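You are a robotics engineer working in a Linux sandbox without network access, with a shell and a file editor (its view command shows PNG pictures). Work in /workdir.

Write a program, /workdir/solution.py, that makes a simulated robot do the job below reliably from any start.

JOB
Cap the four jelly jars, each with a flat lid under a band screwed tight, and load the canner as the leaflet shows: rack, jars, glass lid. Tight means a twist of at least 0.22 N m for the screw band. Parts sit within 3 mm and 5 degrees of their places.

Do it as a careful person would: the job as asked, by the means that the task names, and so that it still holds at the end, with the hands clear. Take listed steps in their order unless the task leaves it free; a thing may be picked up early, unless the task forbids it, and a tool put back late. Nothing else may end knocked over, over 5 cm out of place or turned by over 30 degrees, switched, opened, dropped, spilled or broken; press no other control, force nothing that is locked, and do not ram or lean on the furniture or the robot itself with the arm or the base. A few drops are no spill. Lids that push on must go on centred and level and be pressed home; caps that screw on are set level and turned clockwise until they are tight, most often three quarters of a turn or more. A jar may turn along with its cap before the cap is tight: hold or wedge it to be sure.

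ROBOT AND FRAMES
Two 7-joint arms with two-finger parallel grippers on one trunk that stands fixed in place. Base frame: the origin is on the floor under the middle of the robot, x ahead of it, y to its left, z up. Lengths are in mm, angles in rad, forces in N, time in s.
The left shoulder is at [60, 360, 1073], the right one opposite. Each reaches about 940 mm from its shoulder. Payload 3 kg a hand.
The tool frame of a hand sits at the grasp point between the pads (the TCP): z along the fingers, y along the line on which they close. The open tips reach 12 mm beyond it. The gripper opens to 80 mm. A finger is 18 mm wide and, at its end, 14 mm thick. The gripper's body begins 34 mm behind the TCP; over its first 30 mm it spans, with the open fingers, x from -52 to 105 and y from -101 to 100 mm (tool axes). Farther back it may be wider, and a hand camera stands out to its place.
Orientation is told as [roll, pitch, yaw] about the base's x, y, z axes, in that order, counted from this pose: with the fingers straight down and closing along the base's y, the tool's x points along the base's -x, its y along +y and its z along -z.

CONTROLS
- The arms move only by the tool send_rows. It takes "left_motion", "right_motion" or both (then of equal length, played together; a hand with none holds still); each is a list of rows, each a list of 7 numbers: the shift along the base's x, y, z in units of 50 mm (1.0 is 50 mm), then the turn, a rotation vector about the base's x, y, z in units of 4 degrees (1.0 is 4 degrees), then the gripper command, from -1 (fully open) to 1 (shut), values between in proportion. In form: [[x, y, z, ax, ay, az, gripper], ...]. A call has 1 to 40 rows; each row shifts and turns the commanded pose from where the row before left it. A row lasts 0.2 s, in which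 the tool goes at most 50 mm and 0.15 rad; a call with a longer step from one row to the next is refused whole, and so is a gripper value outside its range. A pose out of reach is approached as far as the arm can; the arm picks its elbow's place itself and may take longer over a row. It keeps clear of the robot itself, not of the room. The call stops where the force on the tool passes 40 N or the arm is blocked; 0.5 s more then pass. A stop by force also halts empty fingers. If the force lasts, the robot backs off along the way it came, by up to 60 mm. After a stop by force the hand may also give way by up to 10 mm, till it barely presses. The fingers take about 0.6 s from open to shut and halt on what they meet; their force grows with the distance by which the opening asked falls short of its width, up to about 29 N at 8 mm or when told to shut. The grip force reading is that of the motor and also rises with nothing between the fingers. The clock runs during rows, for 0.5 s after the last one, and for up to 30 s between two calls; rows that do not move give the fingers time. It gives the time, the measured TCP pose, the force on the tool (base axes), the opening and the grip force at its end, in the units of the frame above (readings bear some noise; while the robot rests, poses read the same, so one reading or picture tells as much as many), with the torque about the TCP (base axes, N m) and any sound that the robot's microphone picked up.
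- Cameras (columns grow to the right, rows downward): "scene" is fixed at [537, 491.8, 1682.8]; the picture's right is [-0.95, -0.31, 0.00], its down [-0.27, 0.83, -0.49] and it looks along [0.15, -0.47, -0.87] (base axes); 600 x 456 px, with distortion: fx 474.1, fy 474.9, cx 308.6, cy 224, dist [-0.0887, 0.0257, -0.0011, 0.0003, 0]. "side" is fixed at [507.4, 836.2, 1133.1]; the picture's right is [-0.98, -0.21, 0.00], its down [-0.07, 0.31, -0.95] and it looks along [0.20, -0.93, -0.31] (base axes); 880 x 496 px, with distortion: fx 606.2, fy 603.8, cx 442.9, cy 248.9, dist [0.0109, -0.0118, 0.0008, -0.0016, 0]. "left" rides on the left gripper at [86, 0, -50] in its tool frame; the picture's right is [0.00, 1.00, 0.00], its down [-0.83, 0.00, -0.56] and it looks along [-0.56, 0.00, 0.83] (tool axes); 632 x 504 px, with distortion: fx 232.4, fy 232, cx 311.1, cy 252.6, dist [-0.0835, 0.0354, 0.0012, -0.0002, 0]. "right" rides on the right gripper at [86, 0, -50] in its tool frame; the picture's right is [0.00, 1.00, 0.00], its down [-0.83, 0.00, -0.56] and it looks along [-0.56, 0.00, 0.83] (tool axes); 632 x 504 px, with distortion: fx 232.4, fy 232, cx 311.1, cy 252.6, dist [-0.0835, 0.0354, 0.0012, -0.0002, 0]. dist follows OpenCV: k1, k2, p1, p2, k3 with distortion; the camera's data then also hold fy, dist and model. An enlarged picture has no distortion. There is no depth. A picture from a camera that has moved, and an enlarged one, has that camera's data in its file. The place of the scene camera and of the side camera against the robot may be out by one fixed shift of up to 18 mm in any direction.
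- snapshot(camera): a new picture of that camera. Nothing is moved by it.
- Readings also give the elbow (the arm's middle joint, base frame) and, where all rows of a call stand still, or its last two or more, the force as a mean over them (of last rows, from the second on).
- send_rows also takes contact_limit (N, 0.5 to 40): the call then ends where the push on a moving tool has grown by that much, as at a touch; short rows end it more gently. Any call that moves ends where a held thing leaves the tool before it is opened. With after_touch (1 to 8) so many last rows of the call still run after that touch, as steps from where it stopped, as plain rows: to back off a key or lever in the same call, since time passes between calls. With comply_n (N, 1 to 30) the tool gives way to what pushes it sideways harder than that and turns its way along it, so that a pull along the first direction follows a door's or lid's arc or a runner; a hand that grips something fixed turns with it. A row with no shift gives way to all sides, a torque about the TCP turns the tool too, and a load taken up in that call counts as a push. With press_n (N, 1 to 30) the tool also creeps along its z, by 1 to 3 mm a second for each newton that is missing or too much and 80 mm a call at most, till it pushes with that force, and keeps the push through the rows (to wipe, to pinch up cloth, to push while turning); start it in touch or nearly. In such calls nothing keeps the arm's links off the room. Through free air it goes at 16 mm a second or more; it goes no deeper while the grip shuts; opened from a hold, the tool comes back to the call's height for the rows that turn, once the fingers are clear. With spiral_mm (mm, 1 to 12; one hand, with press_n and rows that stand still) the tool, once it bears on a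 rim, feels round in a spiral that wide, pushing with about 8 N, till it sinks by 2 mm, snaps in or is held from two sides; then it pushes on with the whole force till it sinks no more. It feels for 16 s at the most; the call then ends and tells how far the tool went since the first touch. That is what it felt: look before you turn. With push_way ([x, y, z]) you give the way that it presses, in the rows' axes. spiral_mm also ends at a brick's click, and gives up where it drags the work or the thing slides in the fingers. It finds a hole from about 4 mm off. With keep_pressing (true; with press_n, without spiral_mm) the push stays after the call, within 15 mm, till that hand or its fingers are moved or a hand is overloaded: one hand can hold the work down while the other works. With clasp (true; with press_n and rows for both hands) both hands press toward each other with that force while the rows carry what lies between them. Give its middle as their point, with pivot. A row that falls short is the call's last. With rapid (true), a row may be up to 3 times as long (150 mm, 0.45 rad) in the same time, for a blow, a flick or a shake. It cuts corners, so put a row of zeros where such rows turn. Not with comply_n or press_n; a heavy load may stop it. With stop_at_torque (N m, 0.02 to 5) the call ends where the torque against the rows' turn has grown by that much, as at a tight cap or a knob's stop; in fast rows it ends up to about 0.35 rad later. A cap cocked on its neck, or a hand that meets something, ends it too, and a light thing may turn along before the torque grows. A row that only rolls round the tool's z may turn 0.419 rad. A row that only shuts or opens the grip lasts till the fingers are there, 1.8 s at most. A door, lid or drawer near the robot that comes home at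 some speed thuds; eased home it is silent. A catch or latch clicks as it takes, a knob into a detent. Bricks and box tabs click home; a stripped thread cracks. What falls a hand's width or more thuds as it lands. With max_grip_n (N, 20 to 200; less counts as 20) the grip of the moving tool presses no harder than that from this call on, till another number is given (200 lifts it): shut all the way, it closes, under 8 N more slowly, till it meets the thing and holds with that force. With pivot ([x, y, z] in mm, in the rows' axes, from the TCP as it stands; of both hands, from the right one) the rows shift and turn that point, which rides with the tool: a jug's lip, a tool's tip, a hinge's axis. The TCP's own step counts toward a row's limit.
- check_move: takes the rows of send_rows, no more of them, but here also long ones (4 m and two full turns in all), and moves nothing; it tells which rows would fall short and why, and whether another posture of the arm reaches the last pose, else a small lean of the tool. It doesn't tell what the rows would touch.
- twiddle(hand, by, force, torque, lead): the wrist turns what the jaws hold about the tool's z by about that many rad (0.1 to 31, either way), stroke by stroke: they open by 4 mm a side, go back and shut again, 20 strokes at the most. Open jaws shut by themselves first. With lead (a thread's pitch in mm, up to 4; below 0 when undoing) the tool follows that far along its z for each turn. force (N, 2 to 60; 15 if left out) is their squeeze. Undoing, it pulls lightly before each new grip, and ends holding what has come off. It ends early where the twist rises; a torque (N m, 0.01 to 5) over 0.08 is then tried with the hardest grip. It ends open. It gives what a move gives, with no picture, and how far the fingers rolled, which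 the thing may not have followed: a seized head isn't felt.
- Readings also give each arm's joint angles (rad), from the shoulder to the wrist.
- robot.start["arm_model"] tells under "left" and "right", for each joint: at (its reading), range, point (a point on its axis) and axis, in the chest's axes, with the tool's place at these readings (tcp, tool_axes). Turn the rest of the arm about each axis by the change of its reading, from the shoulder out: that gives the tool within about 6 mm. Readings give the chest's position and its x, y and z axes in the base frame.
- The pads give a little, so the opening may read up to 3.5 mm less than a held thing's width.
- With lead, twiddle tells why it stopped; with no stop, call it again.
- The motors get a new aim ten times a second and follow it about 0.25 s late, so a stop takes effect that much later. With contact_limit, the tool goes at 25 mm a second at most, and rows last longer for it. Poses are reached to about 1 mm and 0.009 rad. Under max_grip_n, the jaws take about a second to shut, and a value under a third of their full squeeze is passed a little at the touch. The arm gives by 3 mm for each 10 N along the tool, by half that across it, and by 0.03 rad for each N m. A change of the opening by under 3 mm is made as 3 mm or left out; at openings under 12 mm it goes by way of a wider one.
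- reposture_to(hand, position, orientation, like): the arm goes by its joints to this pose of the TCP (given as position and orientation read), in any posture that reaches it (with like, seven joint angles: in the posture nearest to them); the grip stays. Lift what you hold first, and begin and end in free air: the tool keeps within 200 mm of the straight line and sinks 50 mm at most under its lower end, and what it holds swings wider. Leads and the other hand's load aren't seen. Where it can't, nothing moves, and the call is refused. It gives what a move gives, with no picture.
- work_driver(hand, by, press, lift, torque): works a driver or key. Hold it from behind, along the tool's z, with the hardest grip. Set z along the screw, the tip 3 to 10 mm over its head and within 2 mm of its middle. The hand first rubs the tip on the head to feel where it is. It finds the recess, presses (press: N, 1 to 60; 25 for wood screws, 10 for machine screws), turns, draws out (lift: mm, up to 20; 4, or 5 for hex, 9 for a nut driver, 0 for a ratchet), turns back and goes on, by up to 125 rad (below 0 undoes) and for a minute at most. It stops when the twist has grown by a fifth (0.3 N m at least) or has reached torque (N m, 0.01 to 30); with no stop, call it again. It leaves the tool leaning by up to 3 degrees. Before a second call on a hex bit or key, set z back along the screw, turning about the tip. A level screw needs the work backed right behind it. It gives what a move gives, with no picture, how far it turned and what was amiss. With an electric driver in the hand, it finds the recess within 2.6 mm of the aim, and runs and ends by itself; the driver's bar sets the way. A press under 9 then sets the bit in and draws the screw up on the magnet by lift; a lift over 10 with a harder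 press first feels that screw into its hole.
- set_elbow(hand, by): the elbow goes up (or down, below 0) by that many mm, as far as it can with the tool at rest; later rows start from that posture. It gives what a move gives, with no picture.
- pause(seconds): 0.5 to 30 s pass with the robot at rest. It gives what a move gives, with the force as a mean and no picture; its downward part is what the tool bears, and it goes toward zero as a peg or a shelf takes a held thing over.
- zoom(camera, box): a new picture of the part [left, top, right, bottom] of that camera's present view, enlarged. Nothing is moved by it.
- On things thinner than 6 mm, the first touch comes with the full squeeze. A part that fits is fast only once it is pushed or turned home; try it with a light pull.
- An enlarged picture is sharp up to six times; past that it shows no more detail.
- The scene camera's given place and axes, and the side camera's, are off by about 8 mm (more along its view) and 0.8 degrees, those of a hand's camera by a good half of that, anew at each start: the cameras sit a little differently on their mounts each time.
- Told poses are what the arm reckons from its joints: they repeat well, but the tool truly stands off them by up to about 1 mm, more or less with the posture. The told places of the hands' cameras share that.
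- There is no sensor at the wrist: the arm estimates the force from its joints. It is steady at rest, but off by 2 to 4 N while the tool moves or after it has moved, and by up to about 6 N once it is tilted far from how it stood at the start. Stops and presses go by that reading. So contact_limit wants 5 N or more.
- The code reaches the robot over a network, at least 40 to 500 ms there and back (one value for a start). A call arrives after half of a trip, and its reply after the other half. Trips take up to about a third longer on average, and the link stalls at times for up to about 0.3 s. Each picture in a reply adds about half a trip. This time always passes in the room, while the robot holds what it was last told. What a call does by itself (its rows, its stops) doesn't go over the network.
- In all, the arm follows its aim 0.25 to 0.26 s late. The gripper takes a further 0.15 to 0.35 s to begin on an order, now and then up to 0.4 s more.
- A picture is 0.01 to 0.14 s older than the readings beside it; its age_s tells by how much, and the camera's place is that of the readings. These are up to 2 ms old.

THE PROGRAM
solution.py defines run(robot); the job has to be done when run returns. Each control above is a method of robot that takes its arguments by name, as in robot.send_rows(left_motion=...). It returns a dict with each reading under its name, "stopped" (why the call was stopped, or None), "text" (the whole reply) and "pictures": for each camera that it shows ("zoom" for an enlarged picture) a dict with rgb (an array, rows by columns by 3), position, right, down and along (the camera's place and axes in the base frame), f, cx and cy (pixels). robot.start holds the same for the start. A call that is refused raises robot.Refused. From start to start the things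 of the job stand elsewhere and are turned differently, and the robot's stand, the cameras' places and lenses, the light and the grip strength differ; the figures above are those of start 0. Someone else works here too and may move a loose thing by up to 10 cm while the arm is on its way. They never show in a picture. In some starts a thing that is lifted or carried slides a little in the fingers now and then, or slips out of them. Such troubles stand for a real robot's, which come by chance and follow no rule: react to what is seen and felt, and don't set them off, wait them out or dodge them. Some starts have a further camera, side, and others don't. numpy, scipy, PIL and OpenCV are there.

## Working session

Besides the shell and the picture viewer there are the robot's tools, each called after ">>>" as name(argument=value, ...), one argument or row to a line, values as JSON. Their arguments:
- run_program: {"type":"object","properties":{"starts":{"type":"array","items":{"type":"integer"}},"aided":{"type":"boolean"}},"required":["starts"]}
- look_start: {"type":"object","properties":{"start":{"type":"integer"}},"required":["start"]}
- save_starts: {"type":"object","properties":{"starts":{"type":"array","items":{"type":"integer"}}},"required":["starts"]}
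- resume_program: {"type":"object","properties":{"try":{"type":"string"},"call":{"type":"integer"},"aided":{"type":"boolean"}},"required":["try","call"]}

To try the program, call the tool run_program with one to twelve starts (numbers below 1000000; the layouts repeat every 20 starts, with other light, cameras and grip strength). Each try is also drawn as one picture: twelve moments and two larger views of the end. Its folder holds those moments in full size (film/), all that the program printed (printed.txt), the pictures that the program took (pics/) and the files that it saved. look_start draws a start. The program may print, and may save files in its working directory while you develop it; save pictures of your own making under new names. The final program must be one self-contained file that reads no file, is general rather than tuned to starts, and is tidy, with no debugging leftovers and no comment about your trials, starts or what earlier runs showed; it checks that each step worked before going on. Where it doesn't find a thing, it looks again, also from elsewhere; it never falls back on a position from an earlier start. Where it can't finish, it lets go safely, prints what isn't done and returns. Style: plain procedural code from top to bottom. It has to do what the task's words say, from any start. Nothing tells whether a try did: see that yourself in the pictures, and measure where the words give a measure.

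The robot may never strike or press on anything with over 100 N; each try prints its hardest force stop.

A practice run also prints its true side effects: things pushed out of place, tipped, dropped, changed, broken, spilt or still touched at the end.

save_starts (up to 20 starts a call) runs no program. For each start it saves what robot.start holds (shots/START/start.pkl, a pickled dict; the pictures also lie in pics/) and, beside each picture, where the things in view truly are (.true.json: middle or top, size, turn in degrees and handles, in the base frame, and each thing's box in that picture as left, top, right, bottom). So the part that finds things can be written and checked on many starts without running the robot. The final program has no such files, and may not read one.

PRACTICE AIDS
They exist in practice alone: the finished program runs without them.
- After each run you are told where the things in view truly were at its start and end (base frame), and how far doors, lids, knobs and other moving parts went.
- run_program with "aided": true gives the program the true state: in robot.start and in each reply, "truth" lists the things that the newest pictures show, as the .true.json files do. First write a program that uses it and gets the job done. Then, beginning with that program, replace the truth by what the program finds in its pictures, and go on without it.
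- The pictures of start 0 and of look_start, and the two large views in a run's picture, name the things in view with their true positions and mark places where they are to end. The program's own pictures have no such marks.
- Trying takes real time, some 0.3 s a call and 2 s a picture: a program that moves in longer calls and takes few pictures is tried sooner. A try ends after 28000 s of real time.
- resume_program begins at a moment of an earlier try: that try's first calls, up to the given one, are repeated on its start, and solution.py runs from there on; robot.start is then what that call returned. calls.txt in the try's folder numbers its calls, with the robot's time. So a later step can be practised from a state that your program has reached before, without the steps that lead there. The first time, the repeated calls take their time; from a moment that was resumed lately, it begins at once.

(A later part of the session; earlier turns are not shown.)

```bash
cd /workdir && cat src/c_*.py src/d_*.py src/e_*.py
```

```text
# ---------------------------------------------------------------- the things of the job

POCKETS = np.array([[40., 40.], [40., -40.], [-40., 40.], [-40., -40.]])
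HOLES = np.array([radius * heading(k * np.pi / 2)[:2] for k in range(4) for radius in (45, 62, 79)])
BAND = np.r_[circle(20.3), circle(27.9)]
HANDLES = np.vstack([bar((s * x, -16), (s * x, 16), -18, 8) for s in (-1, 1) for x in (128.5, 136.3)]
                    + [bar((s * 108, t * y), (s * 122, t * (y - 1)), -18, 4) for s in (-1, 1) for t in (-1, 1) for y in (22.5, 30)])

# A thing's pose is the middle of its main outline. sides: edges that show only toward the camera.
# tints: (radius, z, colour). solids: upright tubes (x, inner radius, outer radius, top).
# level: the usual height of the pose; depth: how far the thing reaches below it.
# grip: the height of the TCP over the pose; width and opening: of the fingers on it and around it.
KINDS = {
    "lid": dict(outline=circle(24.3), tints=[(21.5, 0, "gold")], solids=[(0, 0, 24.3, 0)],
                level=766, depth=3, grip=8.3, width=48.5, opening=58),
    "band": dict(outline=BAND, sides=circle(27.9, -14), tints=[(24, 0, "grey")], solids=[(0, 0, 28, 0)],
                 level=768, depth=14, grip=2., width=55.7, opening=63),
    "jar": dict(outline=np.r_[circle(21.3), circle(24.4), circle(21.3, -6.5, count=30)], sides=circle(25.5, -55.4),
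                tints=[(9, -6.5, "red")], solids=[(0, 0, 28, 0)], level=814, depth=60, grip=1., width=49., opening=62),
    "lidded": dict(outline=circle(24.3), sides=circle(25.5, -56.9), tints=[(22.3, 0, "gold")], solids=[(0, 0, 28, 0)],
                   level=815.5, depth=61.5, grip=1., width=49., opening=62),
    "capped": dict(outline=BAND, sides=np.r_[circle(27.9, -14), circle(25.5, -58)], tints=[(24, 0, "grey"), (12, -1, "gold")],
                   solids=[(0, 0, 28, 0)], level=819, depth=62.6, grip=0., width=55.7, opening=63),
    "tray": dict(outline=np.vstack([bar((-145, y), (145, y), 0, 24) for y in (-127.5, -124.7, 124.7, 127.5)]
                                   + [bar((x, -107), (x, 107), 0, 18) for x in (-165, -162.2, 162.2, 165)]),
                 tints=[], solids=[(x, 0, 18, 2.5) for x in (-120, -40, 40, 120)], level=760.5, depth=10.5),
    "rack": dict(outline=np.vstack([circle(93.6)] + [circle(3.9, 0, hole, 8) for hole in HOLES]
                                   + [circle(30.2, 11, pocket, 14) for pocket in POCKETS]),
                 tints=[], solids=[(0, 0, 94, 12), (0, 0, 9, 82)], level=752, depth=2, grip=76., width=18., opening=44),
    "canner": dict(outline=np.r_[circle(101.7, count=80), circle(98.7, count=80), HANDLES], tints=[],
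                   solids=[(0, 98.7, 102, 0), (120, 0, 18, -13), (-120, 0, 18, -13)], level=850, depth=100),
    "glass": dict(outline=np.r_[circle(104.8, count=90), circle(93.7, count=50), circle(15.9, 30, count=30)], tints=[],
                  solids=[(0, 0, 105, 10), (0, 0, 16, 34)], level=759, depth=9, grip=30., width=32., opening=60),
}
JARS = ("jar", "lidded", "capped")
TRAY_GOODS = ("lid", "band") + JARS
ANGULAR = ("tray", "rack", "canner")


def things(*kinds):
    return [thing for thing in state["things"] if thing["kind"] in kinds]


def is_held(thing):
    return any(thing is held for held in state["held"].values())


def size_of(kind):
    return np.hypot(*KINDS[kind]["outline"][:, :2].T).max()


def apart(one, other):
    return np.linalg.norm(one[:2] - other[:2])


def upright(place, yaw=0.):
    return np.r_[place[:3], yaw, 0., 0.]


def solids(skip=None):
    """What stands in the room, as upright tubes: x, y, inner radius, outer radius, top."""
    found = [(*(thing["pose"][:2] + out * heading(thing["pose"][3])[:2]), inner, outer, thing["pose"][2] + top)
             for thing in state["things"] if thing is not skip and not is_held(thing)
             for out, inner, outer, top in KINDS[thing["kind"]]["solids"]]
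    return np.array(found, float).reshape(-1, 5)


def ground(place):
    """The height of the tray's floor, or of the table beside the tray."""
    tray = things("tray")[0]["pose"]
    x, y, _ = abs((place[:3] - tray[:3]) @ frame_of(tray))
    return tray[2] - (6.5 if x < 165 and y < 127.5 else 10.5)


def seat(thing):
    """The pose in which the rack or the glass lid belongs."""
    canner = things("canner")[0]["pose"]
    if thing["kind"] == "glass":
        return upright(canner[:3] + 2 * UP)
    quarters = np.round((thing["pose"][3] - canner[3]) / (np.pi / 2))
    return upright(canner[:3] - 94 * UP, canner[3] + quarters * np.pi / 2)


def pockets():
    """The poses in which the capped jars belong."""
    spots = np.c_[POCKETS, np.tile([KINDS["capped"]["depth"], 0, 0], (4, 1))]
    return [upright(spot) for spot in placed(spots, things("rack")[0]["pose"])[0]]


def in_canner(pose):
    return any(apart(pose, canner["pose"]) < 95 for canner in things("canner"))


def photograph(hand, place, radius):
    """An enlarged picture of what lies within the radius around the place."""
    here, axes = tool(hand)
    camera = dict(state["robot"].start["pictures"][hand], position=here + axes @ CAMERA_PLACE, axes=axes @ CAMERA_AXES)
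    corners = pixels(mounted(camera, state["mount"][hand]), place[:3] + np.r_[circle(radius, -8), circle(radius, 8)][:, :3])
    size = np.array(camera["rgb"].shape[1::-1])
    low = np.clip(corners.min(0), 0, size - 100)
    box = np.r_[low, np.clip(corners.max(0), low + 100, size)].astype(int).tolist()
    picture = call("zoom", camera=hand, box=box)["pictures"]["zoom"]
    picture = dict(picture, position=np.array(picture["position"], float), shades={},
                   axes=np.c_[picture["right"], picture["down"], picture["along"]])
    return mounted(picture, state["mount"][hand])


def tints_fit(pictures, kind, pose):
    """Whether the colours at this pose are those of the kind."""
    picture = min(pictures, key=lambda p: apart(p["position"], pose))
    for radius, z, wanted in KINDS[kind]["tints"]:
        colours = sample(picture, placed(circle(radius, z), pose)[0][None], 0.8)[0]
        colours = colours[np.isfinite(colours).all(1)]
        if not len(colours):
            return False
        red, green, blue = np.median(colours, 0)
        if wanted != ("red" if red - 2 * green + blue > 0.2 else "gold" if green - blue > 0.26 else "grey"):
            return False
    return True


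def open_to_view(picture, thing):
    """The part of a thing's outline that lies in the picture and is hidden by nothing else."""
    outline = KINDS[thing["kind"]]["outline"]
    points = placed(outline, thing["pose"])[0]
    at = pixels(picture, points)
    seen = ((at > 0) & (at < picture["rgb"].shape[1::-1])).all(1)
    rays = points[:, None] + np.linspace(0.03, 1, 100)[:, None] * (picture["position"] - points)[:, None]
    for x, y, inner, outer, top in solids(thing):
        radius = np.hypot(rays[..., 0] - x, rays[..., 1] - y)
        seen &= ~((radius > inner - 1) & (radius < outer + 1) & (rays[..., 2] < top)).any(1)
    for hand, held in state["held"].items():
        if held is not None:
            way = rays - reading(hand, "position") - tool(hand)[1] @ held["offset"]
            inside = np.hypot(way[..., 0], way[..., 1]) < size_of(held["kind"]) + 1
            seen &= ~(inside & (way[..., 2] < 2) & (way[..., 2] > -KINDS[held["kind"]]["depth"] - 2)).any(1)
    return outline[seen]


def cell_for(kind):
    return 0.6 if kind in TRAY_GOODS else 1.2


def fit(picture, kind, outline, guess, span, rise, tilts=()):
    """The pose of a thing near the guess, and how well the picture bears it out, from 0 to 1."""
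    if len(outline) < 20:
        return guess, 0.
    cell = cell_for(kind)
    turns = np.arange(-4, 5) * 0.02 if kind in ANGULAR else (0.,)
    tries = [matches([picture], outline, np.r_[guess[:4], tilt], span, cell, np.arange(-rise, rise + 0.1, 1.5), turns)[0]
             for tilt in [(0., 0.), *tilts]]
    free = [0, 1, 2] + [3] * (kind in ANGULAR) + [4, 5] * bool(tilts)
    pose, _ = refine([picture], outline, max(tries, key=lambda entry: entry[1])[0], free, 2.5 * cell)
    return pose, matches([picture], outline, pose, cell, cell)[0][1]


# ---------------------------------------------------------------- choosing grips and viewpoints

YAWS = np.arange(-4.3, 4.3, 0.07)
LEANS = np.radians(np.arange(-20, 25, 2.))
AMPLE_ROOM = 4.


def hand_points(opening):
    """Points on the side of the hand that faces the work, in the tool frame."""
    fingers = [(x, side * (opening / 2 + out), z) for side in (-1, 1) for x in (-9.5, 0, 9.5)
               for out, z in ((0, 11.7), (5, 11.7), (10, 11.7), (14, 11.7), (18, 0), (22, -12), (26, -23), (26, -34))]
    body = [(x, y, z) for y in range(-100, 101, 4) for x, z in ((-18, -34), (18, -34), (-32, -56), (32, -56))]
    bump = [(x, y, -45) for x in range(-52, -29, 4) for y in (-20, 0, 20)]
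    camera = [(x, y, -48) for x in range(69, 106, 4) for y in (-16, 0, 16)]
    return np.array(fingers + body + bump + camera, float)


def within_reach(hand, place, yaw, lean):
    low, high = WRIST_RANGE[hand]
    return low < yaw - bearing(hand, place) < high and spare_reach(hand, place, yaw, lean) > 0


def clearances(place, lean, opening, skip):
    """For each yaw, the least gap between the hand and what stands around the place."""
    local = hand_points(opening) @ tool_axes(0., lean).T
    flat = (local @ [1, 1j, 0]) * np.exp(1j * YAWS)[:, None] + place @ [1, 1j, 0]
    z = place[2] + local[:, 2]
    tray = things("tray")[0]["pose"]
    spot = (flat - tray[:3] @ [1, 1j, 0]) * np.exp(-1j * tray[3])
    beside_rim = abs(np.maximum(abs(spot.real) - 163.5, abs(spot.imag) - 126)) - 1.6
    before_leaflet = np.maximum(tray[0] + 170 + 0.55 * (z - tray[2]) - flat.real, 1.)
    gaps = np.minimum(np.maximum(beside_rim, z - tray[2] - 2.5), before_leaflet)
    for x, y, inner, outer, top in solids(skip):
        distance = apart(np.array([x, y]), place)
        if distance < outer + 130 and top > z.min() - 10 and (distance > 10 or inner > 0):
            radius = abs(flat - x - 1j * y)
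            gaps = np.minimum(gaps, np.maximum(np.maximum(inner - radius, radius - outer), z - top))
    return gaps.min(1)


def room(hand, place, lean, opening, skip):
    """The clearance for each yaw in which the arm reaches the place and can lift from it."""
    reachable = np.array([within_reach(hand, place, yaw, lean) and within_reach(hand, np.r_[place[:2], 945.], yaw, lean)
                          for yaw in YAWS])
    if not reachable.any():
        return np.full(len(YAWS), -99.)
    return np.where(reachable, np.minimum(clearances(place, lean, opening, skip), AMPLE_ROOM), -99.)


def best_yaw(rooms, near):
    return YAWS[np.argmax(rooms - 0.25 * abs(YAWS - near))]


def plan(hand, thing, goal):
    """The grip that leaves most room both at the thing and at its goal, upright and deep if it can be."""
    kind = KINDS[thing["kind"]]
    best = dict(merit=-np.inf)
    higher = (0., 2.5, 5.) if thing["kind"] in JARS else (0.,)
    for cost, lean, grip in sorted((10 * abs(lean) + 0.2 * extra, lean, kind["grip"] + extra) for lean in LEANS for extra in higher):
        if AMPLE_ROOM - cost < best["merit"]:
            break
        putting = room(hand, goal[:3] + grip * UP, lean, kind["width"] + 5, thing)
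        if putting.max() - cost > best["merit"]:
            taking = room(hand, thing["pose"][:3] + grip * UP, lean, kind["opening"], thing)
            if thing["kind"] in ANGULAR:
                taking = np.minimum(taking, np.interp(YAWS + goal[3] - thing["pose"][3], YAWS, putting))
            gap = min(taking.max(), putting.max())
            if gap - cost > best["merit"]:
                best = dict(merit=gap - cost, gap=gap, grip=grip, lean=lean, yaw=best_yaw(taking, posture(hand)[1]))
    return best


def safe_height(hand):
    """The height of the TCP at which the hand and its load clear everything on the table."""
    held = state["held"][hand]
    hang = 12. if held is None else max(12., held["offset"][2] + KINDS[held["kind"]]["depth"])
    return solids()[:, 4].max(initial=KINDS["canner"]["level"]) + hang + 16


def travel(hand, place, yaw, lean):
    """Rises to a safe height and goes over the place."""
    (here, *angles), level = posture(hand), safe_height(hand)
    if here[2] < level - 3:
        go(hand, drawn_in(hand, np.r_[here[:2], level], *angles), step=20)
    go(hand, drawn_in(hand, np.r_[place[:2], max(place[2], level)], yaw, lean), yaw, lean)


def park(hand):
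    if np.linalg.norm(posture(hand)[0] - PARK[hand]) > 5:
        travel(hand, PARK[hand], 0., 0. if state["held"][hand] is None else posture(hand)[2])


def view(hand, place, radius, back, height, yaw=None, lean=0.):
    """Photographs the place with the camera that far back from it and over it, or as near to that as the arm reaches."""
    _, yaw_now, lean_now = posture(hand)
    yaw = yaw_now if yaw is None else yaw
    lean = lean if state["held"][hand] is None else lean_now
    level = safe_height(hand)
    for _, extra, turn in sorted((extra / 25 + abs(turn - yaw), extra, turn) for extra in range(0, 300, 10) for turn in YAWS):
        spot = place[:3] - (back + extra) * heading(turn) + height * UP - tool_axes(turn, lean) @ CAMERA_PLACE
        spot[2] = max(spot[2], level)
        if within_reach(hand, spot, turn, lean):
            travel(hand, spot, turn, lean)
            return photograph(hand, place, radius)
    raise Setback("no viewpoint is within reach")


# ---------------------------------------------------------------- finding things

# Where to search first: the middle of a part of the table, and how far around it.
SEARCH_AREAS = {"tray": ((740., 230.), 130), "canner": ((730., -20.), 200), "rack": ((730., -230.), 260), "glass": ((780., -330.), 230)}
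SEARCH_VIEWS = ((0., 140, 320), (1.3, 140, 300), (-1.3, 140, 300), (0.6, 200, 330), (-0.6, 60, 330))
CALIBRATION_VIEWS = ((1.7, 0., 20, 180), (1.0, 0.3, 130, 200), (0., 0., 120, 180), (-1.0, -0.2, 40, 260),
                     (-1.8, 0.2, 150, 190), (-2.8, 0., 70, 190))


def search(hand, kind):
    """Finds the tray, canner, rack or glass lid: around where it last was, else all over its part of the table."""
    outline, level = KINDS[kind]["outline"], KINDS[kind]["level"]
    middle, span = SEARCH_AREAS[kind]
    areas = [(upright(np.r_[middle, level]), span)]
    for known in things(kind):
        areas.insert(0, (upright(np.r_[known["pose"][:2], level], known["pose"][3]), 130))
        if known.get("carried"):
            areas.insert(0, (seat(known), 30))
    turns = np.arange(-0.78, 0.79, 0.06) if kind in ANGULAR else (0.,)
    for yaw, back, height in SEARCH_VIEWS:
        fits = []
        for guess, span in areas:
            picture = view(hand, np.r_[guess[:2], 760.], span + size_of(kind), min(back, span), height, yaw)
            for rough, _ in matches([picture], outline, guess, span, 2.5, (-12, -6, 0, 6, 12), turns, count=3):
                fits.append(fit(picture, kind, outline, rough, 8, 8))
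                if fits[-1][1] > 0.72:
                    return fits[-1][0]
        pose, score = max(fits, key=lambda entry: entry[1])
        if score > 0.55:
            return pose
    raise Setback(f"the {kind} was not found")


def refresh(hand, kind):
    """Searches for the one thing of a kind, unless a hand holds it, and gives its record."""
    if not things(kind):
        state["things"].append(dict(kind=kind, pose=search(hand, kind)))
    elif not is_held(things(kind)[0]):
        things(kind)[0]["pose"] = search(hand, kind)
    return things(kind)[0]


def locate(hand, thing):
    """Measures a thing's pose from close by."""
    kind = thing["kind"]
    back, height = (12, 120) if kind in TRAY_GOODS else (35, 280) if kind == "rack" else (60, 210)
    for swing in (0., 1.):
        yaw = posture(hand)[1]
        yaw -= swing * np.sign(yaw - np.mean(WRIST_RANGE[hand]))
        picture = view(hand, thing["pose"], size_of(kind) + 22, back, height, yaw)
        pose, score = fit(picture, kind, open_to_view(picture, thing), thing["pose"], 14, 9)
        if score > 0.5 and tints_fit([picture], kind, pose):
            thing["pose"] = pose
            return pose
    raise Setback(f"the {kind} is not where it was")


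def check_unmoved(hand, thing):
    """A last look, from where the hand is, before it goes down to a thing."""
    picture = photograph(hand, thing["pose"], size_of(thing["kind"]) + 12)
    outline = open_to_view(picture, thing)
    cell = cell_for(thing["kind"])
    if len(outline) >= 30 and matches([picture], outline, thing["pose"], 2.4, cell, (-2, 0, 2))[0][1] < 0.47:
        raise Setback(f"the {thing['kind']} has moved")


def spot_goods(pictures, kinds, middle, span, rises=(-12, -8, -4, 0, 4)):
    """The lids, bands or jars that the pictures show around the middle."""
    seen = []
    for kind in kinds:
        guess = upright(np.r_[middle[:2], KINDS[kind]["level"]])
        for pose, score in matches(pictures, KINDS[kind]["outline"], guess, span, 1.7, rises, count=12):
            if score > 0.5 and tints_fit(pictures, kind, pose):
                seen.append((score, kind, pose))
    goods = []
    for _, kind, pose in sorted(seen, key=lambda entry: -entry[0]):
        if all(apart(pose, other["pose"]) > 35 for other in goods):
            goods.append(dict(kind=kind, pose=pose))
    return goods


def calibrate(hand, marks, radius, guess):
    """Works out how the hand's camera sits from views of round marks; False if they do not agree."""
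    side = 1 if hand == "left" else -1
    reach = np.linalg.norm(marks, axis=1).max() + radius + 25
    lines = []
    for yaw, lean, back, height in CALIBRATION_VIEWS:
        picture = view(hand, guess, reach, back, height, side * yaw, lean)
        seen = sight_lines(picture, marks, radius, guess)
        if len(seen) < len(marks) / 2:
            return False
        lines += seen
    values, misses = solve_mount(lines, marks, guess)
    if np.percentile(misses, 80) > 0.8:
        return False
    state["mount"][hand] = values[:6]
    return True


def calibrate_left():
    """Calibrates the left camera on the flat lids, and its height on the nearest of them."""
    middle, level = np.array(SEARCH_AREAS["tray"][0]), KINDS["lid"]["level"]
    for yaw in (-1.3, 1.3, 0., -0.6):
        picture = view("left", np.r_[middle, level], 300, 120, 290, yaw)
        lids = spot_goods([picture], ["lid"], middle, 270, (-12, -6, 0, 6, 12))[:4]
        if len(lids) >= 3:
            rays = np.array([lid["pose"][:3] for lid in lids]) - picture["position"]
            marks = (picture["position"] + rays * (level - picture["position"][2]) / rays[:, 2:])[:, :2]
            if calibrate("left", marks - marks.mean(0), 24.3, upright(np.r_[marks.mean(0), level])):
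                lid = dict(kind="lid", pose=upright(np.r_[min(marks, key=lambda mark: mark[0]), level]))
                state["mount"]["left"][:3] += np.clip(locate("left", lid)[2] - level, -3, 3) * CAMERA_AXES[2]
                return
    raise Setback("the left camera could not be calibrated")


def calibrate_right():
    """Calibrates the right camera on the holes of the rack."""
    for _ in range(3):
        if calibrate("right", HOLES, 3.9, search("right", "rack")):
            return
    raise Setback("the right camera could not be calibrated")


def take_stock():
    """Lists the lids, bands and jars anew, and looks from other sides until they add up to four sets."""
    tray, canner = refresh("left", "tray"), things("canner")[0]
    held = [thing for thing in things(*TRAY_GOODS) if is_held(thing)]
    for turn in (0., 0.5, -0.5):
        pictures = [view("left", tray["pose"], 300, 115, 280, yaw + turn) for yaw in (1.3, 0., -1.3)]
        goods = [new for new in spot_goods(pictures, TRAY_GOODS, tray["pose"], 270) if not in_canner(new["pose"])]
        if any(jar.get("tight") for jar in things("capped")) and things("rack"):
            inside = [view("left", canner["pose"] - [0, 0, 31, 0, 0, 0], 110, 40, 200, yaw + turn) for yaw in (-1.3, 0.)]
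            goods += spot_goods(inside, ["capped"], canner["pose"], 75, (-4, 0, 4, 8, 12))
        count = {kind: sum(thing["kind"] == kind for thing in goods + held) for kind in TRAY_GOODS}
        if (sum(count[kind] for kind in JARS) == 4 and count["lid"] == count["jar"]
                and count["band"] == count["jar"] + count["lidded"]):
            break
    outline = KINDS["tray"]["outline"]
    guess = upright(np.r_[tray["pose"][:2], KINDS["tray"]["level"]], tray["pose"][3])
    guess, _ = matches(pictures, outline, guess, 15, 1.2, turns=np.arange(-2, 3) * 0.015)[0]
    tray["pose"], _ = refine(pictures, outline, guess, (0, 1, 3), 2.)
    tight = [jar["pose"] for jar in things("capped") if jar.get("tight") and not is_held(jar)]
    found = [new for new in goods if new["kind"] == "capped"]
    for new in found:
        new["tight"] = state["tightened"] >= count["capped"] or any(apart(pose, new["pose"]) < 15 for pose in tight)
    state["things"] = [thing for thing in state["things"] if thing["kind"] not in TRAY_GOODS] + goods + held
```

```bash
cd /workdir && cat src/f_*.py src/z_debug.py
```

```text
# ---------------------------------------------------------------- picking up and putting down

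def lower(hand, place, yaw, lean, beyond=0.):
    """Goes down slowly to the place, or that far beyond it; gives the height over it of a touch, or None."""
    for gap, step in ((12., 5.), (4., 4.), (-beyond, 2.)):
        if posture(hand)[0][2] > place[2] + gap + 1:
            if not move(hand, place + gap * UP, yaw, lean, step=step, contact_limit=8):
                return reading(hand, "position")[2] - place[2]
    return None


def holds(hand, kind):
    return abs(reading(hand, "width") - KINDS[kind]["width"] + 1) < 3.5 and reading(hand, "gripper_force") > 8


def shut(hand, kind):
    if kind == "lid":
        set_opening(hand, KINDS[kind]["width"] - 9, 20)
    else:
        set_opening(hand, 0)
    if not holds(hand, kind):
        raise Setback(f"the {hand} hand missed the {kind}")


def let_go(hand, opening):
    set_opening(hand, opening)
    state["held"][hand] = None
    move(hand, posture(hand)[0] + 25 * UP, step=8)


def hover_over(hand, place, yaw, lean, height):
    """Goes over the place and down to that height, slowly, in case something unseen is in the way."""
    travel(hand, place, yaw, lean)
    if posture(hand)[0][2] > place[2] + height + 5:
        go(hand, place + height * UP, yaw, lean, step=10, contact_limit=10)


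def take_hold(hand, thing, grip, yaw, lean):
    place = thing["pose"][:3] + grip * UP
    state["opening"][hand] = KINDS[thing["kind"]]["opening"]
    hover_over(hand, place, yaw, lean, 40)
    check_unmoved(hand, thing)
    if (lower(hand, place, yaw, lean) or 0.) > 3:
        raise Setback(f"something is in the way of the {thing['kind']}")
    shut(hand, thing["kind"])


def note_grasp(hand, pose):
    """Notes how the thing at this pose sits in the hand, and the lean that holds it level."""
    (here, axes), (_, yaw, lean) = tool(hand), posture(hand)
    state["held"][hand].update(offset=(pose[:3] - here) @ axes * [1, 0, 1], twist=pose[3] - yaw,
                               lean=lean + frame_of(pose)[:, 2] @ heading(yaw))


def pick(hand, thing, goal):
    """Lifts a thing in a grip that also suits its goal."""
    if state["held"][hand] is thing:
        return
    put_back(hand)
    locate(hand, thing)
    way = plan(hand, thing, goal)
    if way["gap"] < 0:
        raise Setback(f"there is no room to grip the {thing['kind']}")
    take_hold(hand, thing, way["grip"], way["yaw"], way["lean"])
    state["held"][hand], thing["setbacks"] = thing, 0
    note_grasp(hand, thing["pose"])
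    if not move(hand, posture(hand)[0] + 15 * UP, step=5) or not holds(hand, thing["kind"]):
        raise Setback(f"the {thing['kind']} did not come along")


def has_slid(hand):
    """Looks at the held thing; if it has slid or tilted in the fingers, notes how it sits now."""
    thing = state["held"][hand]
    name, kind = thing["kind"], KINDS[thing["kind"]]
    (here, axes), yaw = tool(hand), posture(hand)[1]
    guess = upright(here + axes @ thing["offset"], yaw + thing["twist"])
    picture = photograph(hand, guess, size_of(name) + (30 if name in JARS else 14))
    sides = kind.get("sides", kind["outline"][:0])
    outline = np.r_[kind["outline"], sides[placed(sides, guess)[1] @ heading(yaw) < -0.6]]
    tilts = [angle * heading(yaw + np.pi / 2)[:2] for angle in (-0.3, -0.2, -0.1, 0.1, 0.2, 0.3)]
    pose, score = fit(picture, name, outline, guess, 12, 9, tilts)
    unslid = matches([picture], outline, guess, 1.2, cell_for(name), (-1.5, 0, 1.5))[0][1]
    if not holds(hand, name) or max(score, unslid) < 0.4:
        raise Setback(f"the {name} is not in the {hand} hand as it should be")
    if score > unslid + 0.1:
        note_grasp(hand, pose)
    return score > unslid + 0.1


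def room_at(hand, goal):
    thing = state["held"][hand]
    return room(hand, goal[:3] + thing["offset"][2] * UP, thing["lean"], KINDS[thing["kind"]]["width"] + 5, thing)


def put(hand, goal, base=None, hover=35., leeway=4.):
    """Sets the held thing down at the goal, on or in the base, and lets go once it bears there."""
    thing = state["held"][hand]
    name, kind = thing["kind"], KINDS[thing["kind"]]
    for look in range(4):
        rooms, lean = room_at(hand, goal), thing["lean"]
        if rooms.max() < -0.5:
            raise Setback(f"there is no room to set the {name} down")
        yaw = goal[3] - thing["twist"] if name in ANGULAR else best_yaw(rooms, posture(hand)[1])
        place = goal[:3] - tool_axes(yaw, lean) @ thing["offset"]
        hover_over(hand, place, yaw, lean, hover)
        if look == 3 or not has_slid(hand):
            break
    if base is not None:
        check_unmoved(hand, base)
    touch = lower(hand, place, yaw, lean, beyond=7)
    if touch is None or touch > leeway or not holds(hand, name):
        raise Setback(f"the {name} did not come to rest at its place")
    thing["pose"] = goal.copy()
    let_go(hand, kind["width"] + 5 if name == "capped" else kind["opening"])


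def is_free(spot, thing):
    return all(apart(spot, other["pose"]) > 74 for other in things(*TRAY_GOODS) if other is not thing)


def free_spots(thing):
    """Poses on the tray's two outer rows that have room for the thing, the nearest first."""
    spots = np.array([(x, y, KINDS[thing["kind"]]["depth"] - 6.5, 0, 0) for x in range(-120, 121, 10) for y in (-83, 83)])
    spots = [upright(spot) for spot in placed(spots, things("tray")[0]["pose"])[0] if is_free(spot, thing)]
    return sorted(spots, key=lambda spot: apart(spot, thing["pose"]))


def put_back(hand):
    """Empties the hand: its load goes back where it came from, or to a free spot nearby."""
    thing = state["held"][hand]
    if thing is None:
        return
    home = upright(thing["pose"], thing["pose"][3])
    goals = [home]
    if thing["kind"] in TRAY_GOODS:
        goals = [spot for spot in goals + free_spots(thing) if is_free(spot, thing) and room_at(hand, spot).max() > 0] or goals
    for goal in goals[:1] + [spot for spot in goals if apart(spot, goals[0]) > 60][:1]:
        try:
            return put(hand, goal)
        except Setback:
            if not holds(hand, thing["kind"]):
                raise
    travel(hand, home, *posture(hand)[1:])
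    here, yaw, lean = posture(hand)
    lower(hand, np.r_[here[:2], ground(here)], yaw, lean)
    let_go(hand, KINDS[thing["kind"]]["opening"])
    raise Setback(f"the {thing['kind']} was set down by touch alone")


# ---- debug harness ----
import pickle as _pk, sys as _sys, traceback as _tb
np.set_printoptions(suppress=True, linewidth=200, precision=2)
_LOG=[]; _N=[0]
def _stack():
    f=_sys._getframe(2); n=[]
    while f and f.f_code.co_name not in('_run0','run','attempt'):
        if not f.f_code.co_name.startswith(('_','<')) and f.f_code.co_name not in ('move','go','cap_jars','lay_on','seat_with_right','load_jars','hover_over'): n.append(f.f_code.co_name)
        f=f.f_back
    return '/'.join(n[::-1])
_call=call
def call(control,**a):
    r=_call(control,**a); _N[0]+=1
    if control=='send_rows':
        h='left' if 'left_motion' in a else 'right'
        notes=[l for l in r['text'].split('\n') if not l.startswith(('time:','left_','right_','chest')) and 'allow a turn' not in l and l.strip()]
        p,ax=tool(h); y=np.arctan2(-ax[0,1],ax[1,1]); l=np.arctan2(ax[:,2]@heading(y),-ax[2,2])
        f=_sys._getframe(1); e=(' e%s'%(p-f.f_locals['here']).round(1)) if f.f_code.co_name=='move' else ''
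        print(f"   . {_N[0]} t{r['time']:.0f} {_stack()} {h[0]} {p}{e} y{y:.3f} l{l:.3f} w{r[h+'_width']} g{r[h+'_gripper_force']} F{r[h+'_wrist_force']} M{r[h+'_moment'][2]}"+(f" R{r['right_moment'][2]}" if 'twist' in _stack() else ""),*(['NOTE']+notes if notes else []))
    elif 'truth' in r:
        t=r['truth']; state['truth']=t['things'] if isinstance(t,dict) else t
    return r
_fit=fit
_NAMES={'lid':'flat jar lid','lidded':'flat jar lid','band':'screw band','capped':'screw band','jar':'grape jelly jar','tray':'canning tray','rack':'jar rack','canner':'enamel canner','glass':'glass canner lid'}
def fit(picture,kind,outline,guess,span,rise,tilts=()):
    pose,s=_fit(picture,kind,outline,guess,span,rise,tilts)
    T=sorted([t for t in state.get('truth',[]) if t['name']==_NAMES[kind]],key=lambda t:np.linalg.norm(np.array(t['centre'])-pose[:3]))[:1]
    print(f"FIT {_N[0]} {_stack()} {kind} {pose[:3]} {np.degrees(pose[3:]).round(1)} d{(pose-guess)[:3].round(1)} s{s:.2f}/{len(outline)}",*[f"| {t['centre'][:2]} {t['foot_top_z'][1]} y{t['yaw']} t{t['tilt']}" for t in T])
    _LOG.append(dict(n=_N[0],where=_stack(),kind=kind,outline=outline,guess=guess.copy(),pose=pose.copy(),support=s,truth=T,all=state.get('truth'),pic={k:v for k,v in picture.items() if k not in('shades','rgb')}))
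    return pose,s
_matches=matches
def matches(*a,**k):
    r=_matches(*a,**k)
    if _sys._getframe(1).f_code.co_name=='has_slid':
        f=_sys._getframe(1).f_locals; print(f"HELD unslid {r[0][1]:.2f} fit {f['score']:.2f} d{(r[0][0]-f['guess'])[:3].round(1)}",'SLID' if f['score']>r[0][1]+0.1 else '')
    if _sys._getframe(1).f_code.co_name=='check_unmoved':
        th=_sys._getframe(1).f_locals['thing']; T=sorted([t for t in state.get('truth',[]) if t['name']==_NAMES[th['kind']]],key=lambda t:np.linalg.norm(np.array(t['centre'])-th['pose'][:3]))[:1]
        print(f"CHK {_N[0]} {_stack()} {th['kind']} {th['pose'][:3]} d{(r[0][0]-th['pose'])[:3].round(1)} s{r[0][1]:.2f}/{len(a[1])}",*[f"| {t['centre'][:2]} {t['foot_top_z'][1]}" for t in T])
    return r
_spot=spot_goods
def spot_goods(pictures,kinds,middle,*a):
    g=_spot(pictures,kinds,middle,*a)
    print('GOODS',_N[0],*[t['kind']+str(t['pose'][:3].round().astype(int).tolist()).replace(' ','') for t in sorted(g,key=lambda t:t['kind'])])
    _LOG.append(dict(n=_N[0],where='goods',middle=middle,truth=state.get('truth'),pics=[{k:v for k,v in p.items() if k not in('shades','rgb')} for p in pictures]))
    return g
_solve=solve_mount
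def solve_mount(*a):
    v,m=_solve(*a); print('MOUNT',v[:7],len(m),np.percentile(m,[50,80,100])); return v,m
_plan=plan
def plan(hand,thing,goal):
    w=_plan(hand,thing,goal)
    if _sys._getframe(1).f_code.co_name=='pick': print('PLAN',hand,thing['kind'],*[f'{k} {v:.2f}' for k,v in w.items()])
    return w
_run0=run
def run(robot):
    try: _run0(robot)
    except Exception: print(_tb.format_exc())
    _pk.dump(_LOG,open('log.pkl','wb'))
    print(' '*2600+'end')
```

```bash
cd /workdir && cat src/g_*.py; cat lg.sh fl.sh sub.py
```

```text
# ---------------------------------------------------------------- capping the jars

LID_RISE = 1.5          # the top of a lid over the jar's mouth
BAND_START = 9.3        # the top of a band over the mouth, where its thread begins
THREAD_PITCH = 5.
PINCH_YAW = 0.3
TIGHT_TORQUE = 0.46     # as read; twice what is asked, since the arm only estimates it
TWIST_PLACE = np.array([650., 250., 990.])
TWIST_YAWS = (-0.9, -2.3)
SIDE_YAW, SIDE_LEAN = np.pi / 2, 1.33
SIDE_ROUTE = ((np.array([600., -150., 1060.]), 0.), (np.array([650., -50., 1040.]), SIDE_LEAN))


def forget(thing):
    state["things"] = [other for other in state["things"] if other is not thing]


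def can_screw(jar, pose, margin):
    """Whether the left hand could turn all the way round on the jar at this pose."""
    place = np.r_[pose[:2], ground(pose) + KINDS["capped"]["depth"] + 4]
    return (spare_reach("left", place, 0., 0.) > 3 * margin and not in_canner(pose)
            and clearances(place, 0., KINDS["capped"]["opening"], jar).min() > min(margin, 2.))


def bring_nearer(jar):
    spots = [spot for spot in free_spots(jar) if can_screw(jar, spot, 6.)]
    if not spots:
        raise Setback("there is no free spot to cap a jar on")
    pick("left", jar, spots[0])
    put("left", spots[0])


def lay_on(jar, kind, rise, leeway):
    """Fetches the handiest lid or band and sets it on the jar with its top that far over the jar's."""
    if not things(kind):
        raise Setback(f"no {kind} is in sight")
    goal = upright(locate("left", jar)[:3] + rise * UP)
    part = max(things(kind), key=lambda part: np.inf if is_held(part)
               else plan("left", part, goal)["merit"] - 0.002 * apart(part["pose"], goal))
    pick("left", part, goal)
    put("left", goal, jar, leeway=leeway)
    forget(part)


def lay_lid(jar):
    lay_on(jar, "lid", LID_RISE, 6.5)
    jar.update(kind="lidded", pose=upright(jar["pose"][:3] + LID_RISE * UP))


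def centre_lid(jar):
    """Pinches lid and neck together from two sides, which centres the one on the other."""
    kind = KINDS["lidded"]
    put_back("left")
    locate("left", jar)
    take_hold("left", jar, kind["grip"], PINCH_YAW, 0.)
    set_opening("left", kind["opening"])
    go("left", posture("left")[0], PINCH_YAW - np.pi / 2, 0.)
    shut("left", "lidded")
    if reading("left", "width") > kind["width"] + 1:
        raise Setback("the lid lies askew")
    let_go("left", kind["opening"])
    jar["centred"] = True


def lay_band(jar):
    lay_on(jar, "band", BAND_START - LID_RISE, 1.8)
    jar.update(kind="capped", pose=upright(jar["pose"][:3] + (BAND_START - LID_RISE) * UP))


def band_is_down(jar):
    return jar["pose"][2] - ground(jar["pose"]) < KINDS["capped"]["depth"] + 2.5


def run_down(jar):
    """Turns the band down its thread in two long strokes, pressing lightly, until the jar turns along."""
    put_back("left")
    locate("left", jar)
    first, stroke, press = bearing("left", jar["pose"]) + WRIST_RANGE["left"][1] - 0.1, 4.9, 4.5
    take_hold("left", jar, 4., first, 0.)
    for number in range(2):
        if number:
            go("left", posture("left")[0], first, 0., turn=0.3)
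            shut("left", "capped")
        top = posture("left")[0]
        end = top - (press + THREAD_PITCH * stroke / (2 * np.pi)) * UP
        if not (move("left", top - press * UP, step=2, pressing=True)
                and move("left", end, first - stroke, 0., turn=0.14, pressing=True)):
            raise Setback("the band jammed")
        move("left", np.r_[top[:2], reading("left", "position")[2]], step=2, pressing=True)
        set_opening("left", KINDS["capped"]["opening"])
    move("left", posture("left")[0] + 25 * UP, step=8)
    jar["pose"][2] = ground(jar["pose"]) + KINDS["capped"]["depth"]
    locate("left", jar)
    if not band_is_down(jar):
        raise Setback("the band did not go down its thread")
    jar["down"] = True


def twist_tight():
    """Turns the band clockwise in small steps, while the right hand holds the jar, until the wrist feels it tight."""
    for _ in range(3):
        yaw, torque = TWIST_YAWS[0], 0.
        while yaw > TWIST_YAWS[1]:
            yaw -= 0.02 if torque > 0.15 else 0.04
            move("left", yaw=yaw, pressing=True)
            torque = reading("left", "moment")[2]
            if torque >= TIGHT_TORQUE:
                return
        set_opening("left", KINDS["capped"]["opening"])
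        move("left", yaw=TWIST_YAWS[0])
        shut("left", "capped")
    raise Setback("the band does not tighten")


def withdraw_right():
    """Opens the right hand and takes it back from beside the left one, the way it came."""
    set_opening("right", 80)
    here = posture("right")[0]
    if here[1] > TWIST_PLACE[1] - 70:
        go("right", here - 52 * tool_axes(SIDE_YAW, SIDE_LEAN)[:, 2], step=10)
        go("right", posture("right")[0] + [0, -57, 27])
    for place, lean in SIDE_ROUTE[::-1]:
        go("right", place, SIDE_YAW, lean)


def tighten(jar):
    """Lifts the jar by its band, grips its body from the side with the right hand, and twists the band tight."""
    pick("left", jar, jar["pose"])
    for look in range(4):
        travel("left", TWIST_PLACE - tool_axes(TWIST_YAWS[0], jar["lean"]) @ jar["offset"], TWIST_YAWS[0], jar["lean"])
        if look == 3 or not has_slid("left"):
            break
    body, fingers = TWIST_PLACE - 44.5 * UP, tool_axes(SIDE_YAW, SIDE_LEAN)[:, 2]
    state["opening"]["right"] = 80
    for place, lean in SIDE_ROUTE:
        go("right", place, SIDE_YAW, lean)
    go("right", body + [0, -110, 40], SIDE_YAW, SIDE_LEAN)
    go("right", body - 55 * fingers, SIDE_YAW, SIDE_LEAN, step=15)
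    go("right", body - 3 * fingers, SIDE_YAW, SIDE_LEAN, step=8)
    shut("right", "capped")
    twist_tight()
    jar["tight"] = True
    state["tightened"] += 1
    withdraw_right()
    put_back("left")


def cap_jars():
    park("right")
    if not state["mount"]["left"].any():
        calibrate_left()
    refresh("left", "canner")
    take_stock()
    for _ in range(40):
        waiting = [jar for jar in things(*JARS) if not jar.get("tight")]
        if not waiting:
            break
        placed_well = {id(jar): can_screw(jar, jar["pose"], 3. if jar["kind"] == "jar" else 0.5) for jar in waiting}
        jar = min(waiting, key=lambda jar: (not is_held(jar), -JARS.index(jar["kind"]), not placed_well[id(jar)], jar["pose"][0]))
        if jar.get("down"):
            tighten(jar)
        elif is_held(jar) or not placed_well[id(jar)]:
            bring_nearer(jar)
        elif jar["kind"] == "jar":
            lay_lid(jar)
        elif jar["kind"] == "lidded" and not jar.get("centred"):
            centre_lid(jar)
        elif jar["kind"] == "lidded":
            lay_band(jar)
        else:
            run_down(jar)
    put_back("left")
    if sum(bool(jar.get("tight")) for jar in things("capped")) != 4:
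        raise Setback("not all four jars are capped")


# ---------------------------------------------------------------- loading the canner

def find_canner():
    """Measures the canner anew, with the right hand unless that holds something."""
    if state["held"]["right"] is None:
        locate("right", refresh("right", "canner"))
    else:
        park("right")
        locate("left", refresh("left", "canner"))
        park("left")


def seat_with_right(kind, hover, leeway):
    """Carries the rack or the glass lid to its seat, and again until it is measured to sit there."""
    park("left")
    if not state["mount"]["right"].any():
        calibrate_right()
    canner, thing = things("canner")[0], refresh("right", kind)
    for _ in range(4):
        covered = kind == "glass" and not is_held(thing) and apart(thing["pose"], canner["pose"]) < 150
        if not covered:
            find_canner()
        if in_canner(thing["pose"]) and not is_held(thing):
            miss = locate("right", thing) - seat(thing)
            if np.hypot(*miss[:2]) < leeway and abs(miss[2]) < 4 and abs(miss[3]) < 0.04:
                return
        pick("right", thing, seat(thing))
        thing["carried"] = True
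        if covered:
            find_canner()
        put("right", seat(thing), canner, hover)
    raise Setback(f"the {kind} does not sit at its place")


def place_rack():
    seat_with_right("rack", 115, 1.6)


def is_loaded(jar):
    return not is_held(jar) and any(apart(jar["pose"], pocket) < 4.5 and jar["pose"][2] < pocket[2] + 4 for pocket in pockets())


def load_jar(hand, jar, pocket):
    park("left" if hand == "right" else "right")
    rack = things("rack")[0]
    locate(hand, things("canner")[0])
    locate(hand, rack)
    goal = min(pockets(), key=lambda other: apart(other, pocket))
    pick(hand, jar, goal)
    put(hand, goal, rack, 115)
    locate(hand, jar)
    if not is_loaded(jar):
        raise Setback("the jar does not stand in its pocket")


def load_jars():
    rack = things("rack")[0]
    if state["unsure"]:
        park("right")
        refresh("left", "canner")
        rack["pose"] = seat(rack)
        take_stock()
        for thing in [rack] + [jar for jar in things("capped") if in_canner(jar["pose"]) and not is_held(jar)]:
            locate("left", thing)
    for _ in range(8):
        waiting = [jar for jar in things("capped") if not is_loaded(jar)]
        waiting = [jar for jar in waiting if is_held(jar) or in_canner(jar["pose"])] or waiting
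        if not waiting:
            break
        others = [jar["pose"] for jar in things("capped") if is_loaded(jar) or (len(waiting) > 1 and in_canner(jar["pose"]))]
        free = [pocket for pocket in pockets() if all(apart(pocket, other) > 45 for other in others)]
        pocket = max(free or pockets(), key=lambda pocket: apart(pocket, SHOULDER["left"]))
        ways = [(hand, jar) for jar in waiting for hand in ("left", "right") if not is_held(jar) or state["held"][hand] is jar]
        load_jar(*max(ways, key=lambda way: plan(*way, pocket)["merit"] + (way[0] == "left") + 0.001 * way[1]["pose"][0]), pocket)
    if sum(map(is_loaded, things("capped"))) != 4:
        raise Setback("not all four jars are in the rack")


def place_glass():
    seat_with_right("glass", 35, 2.5)


# ---------------------------------------------------------------- the whole job

def recover():
    """After a setback: finds out what the hands still hold, frees the empty ones and lifts them clear."""
    if posture("right")[2] > 0.6:
        if state["held"]["left"] is not None and holds("right", "capped"):
            set_opening("left", 0)
        withdraw_right()
    for hand, held in state["held"].items():
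        set_opening(hand, state["opening"][hand], 20 if held is not None and held["kind"] == "lid" else 200)
        if held is not None and not holds(hand, held["kind"]):
            held["pose"][:2] = posture(hand)[0][:2]
            state["held"][hand] = held = None
        if held is None:
            set_opening(hand, min(80., max(state["opening"][hand], reading(hand, "width") + 6)))
        travel(hand, *posture(hand))
        if held is not None:
            held["setbacks"] += 1
            if held["setbacks"] > 1:
                put_back(hand)


def attempt(step):
    """Does a step of the job; after a setback it recovers, looks again and goes on from there."""
    state["unsure"] = False
    for _ in range(12):
        try:
            if state["unsure"]:
                recover()
            step()
            return True
        except (Setback, state["robot"].Refused) as reason:
            print(f"Setback: {reason}.")
            state["unsure"] = True
    return False


def clear_hands():
    for hand in ("right", "left"):
        put_back(hand)
        park(hand)


def run(robot):
    state.update(robot=robot, readings=dict(robot.start), things=[], tightened=0, opening={"left": 80, "right": 80},
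                 held={"left": None, "right": None}, mount={"left": np.zeros(6), "right": np.zeros(6)})
    state["aim"] = {"left": tool("left"), "right": tool("right")}
    steps = [("capping the jars", cap_jars), ("putting the rack in", place_rack),
             ("loading the jars", load_jars), ("putting the glass lid on", place_glass)]
    while steps and attempt(steps[0][1]):
        del steps[0]
    if steps:
        attempt(lambda: (recover(), clear_hands()))
        print("Not done: " + ", ".join(name for name, _ in steps) + ".")
    elif attempt(clear_hands):
        print("Done: the jars are capped and the canner is loaded.")
#!/bin/bash
# usage: lg.sh run [all]
f=$(ls -d /workdir/runs/$1*)
for d in $f; do echo "== $d"
if [ "$2" = all ]; then cat $d/printed.txt; else grep -v '^   \. ' $d/printed.txt; fi | grep -v '^$' | sed 's/cap_next\///; s/\[0. 0. 0.\] //; s/  */ /g; s/\[ /[/g; s/ \]/]/g' | cut -c1-${W:-170}
done
#!/bin/bash
# fl.sh run from to
W=400 ./lg.sh $1 all | sed -n "$2,$3p" | grep -v "view/travel\|recover/set\|recover/travel\|search\|take_hold/travel\|put/travel\|withdraw\|park/" | sed 's/lay_band/lb/; s/lay_lid/ll/; s/take_hold/th/; s/set_opening/so/; s/NOTE stopped in row/ST/; s/(left hand): the force on the tool changed.*//; s/(right hand): the force on the tool changed.*//; s/NOTE stops so far.*//; s/check_unmoved/cu/' | awk '!/th\/lower/ || /ST/' | cut -c1-${C:-150}
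def sub(f,a,b,n=1):
    f='/workdir/src/'+f; s=open(f).read(); assert s.count(a)>=1 and (n==0 or s.count(a)==n),(f,a,s.count(a)); open(f,'w').write(s.replace(a,b))
```

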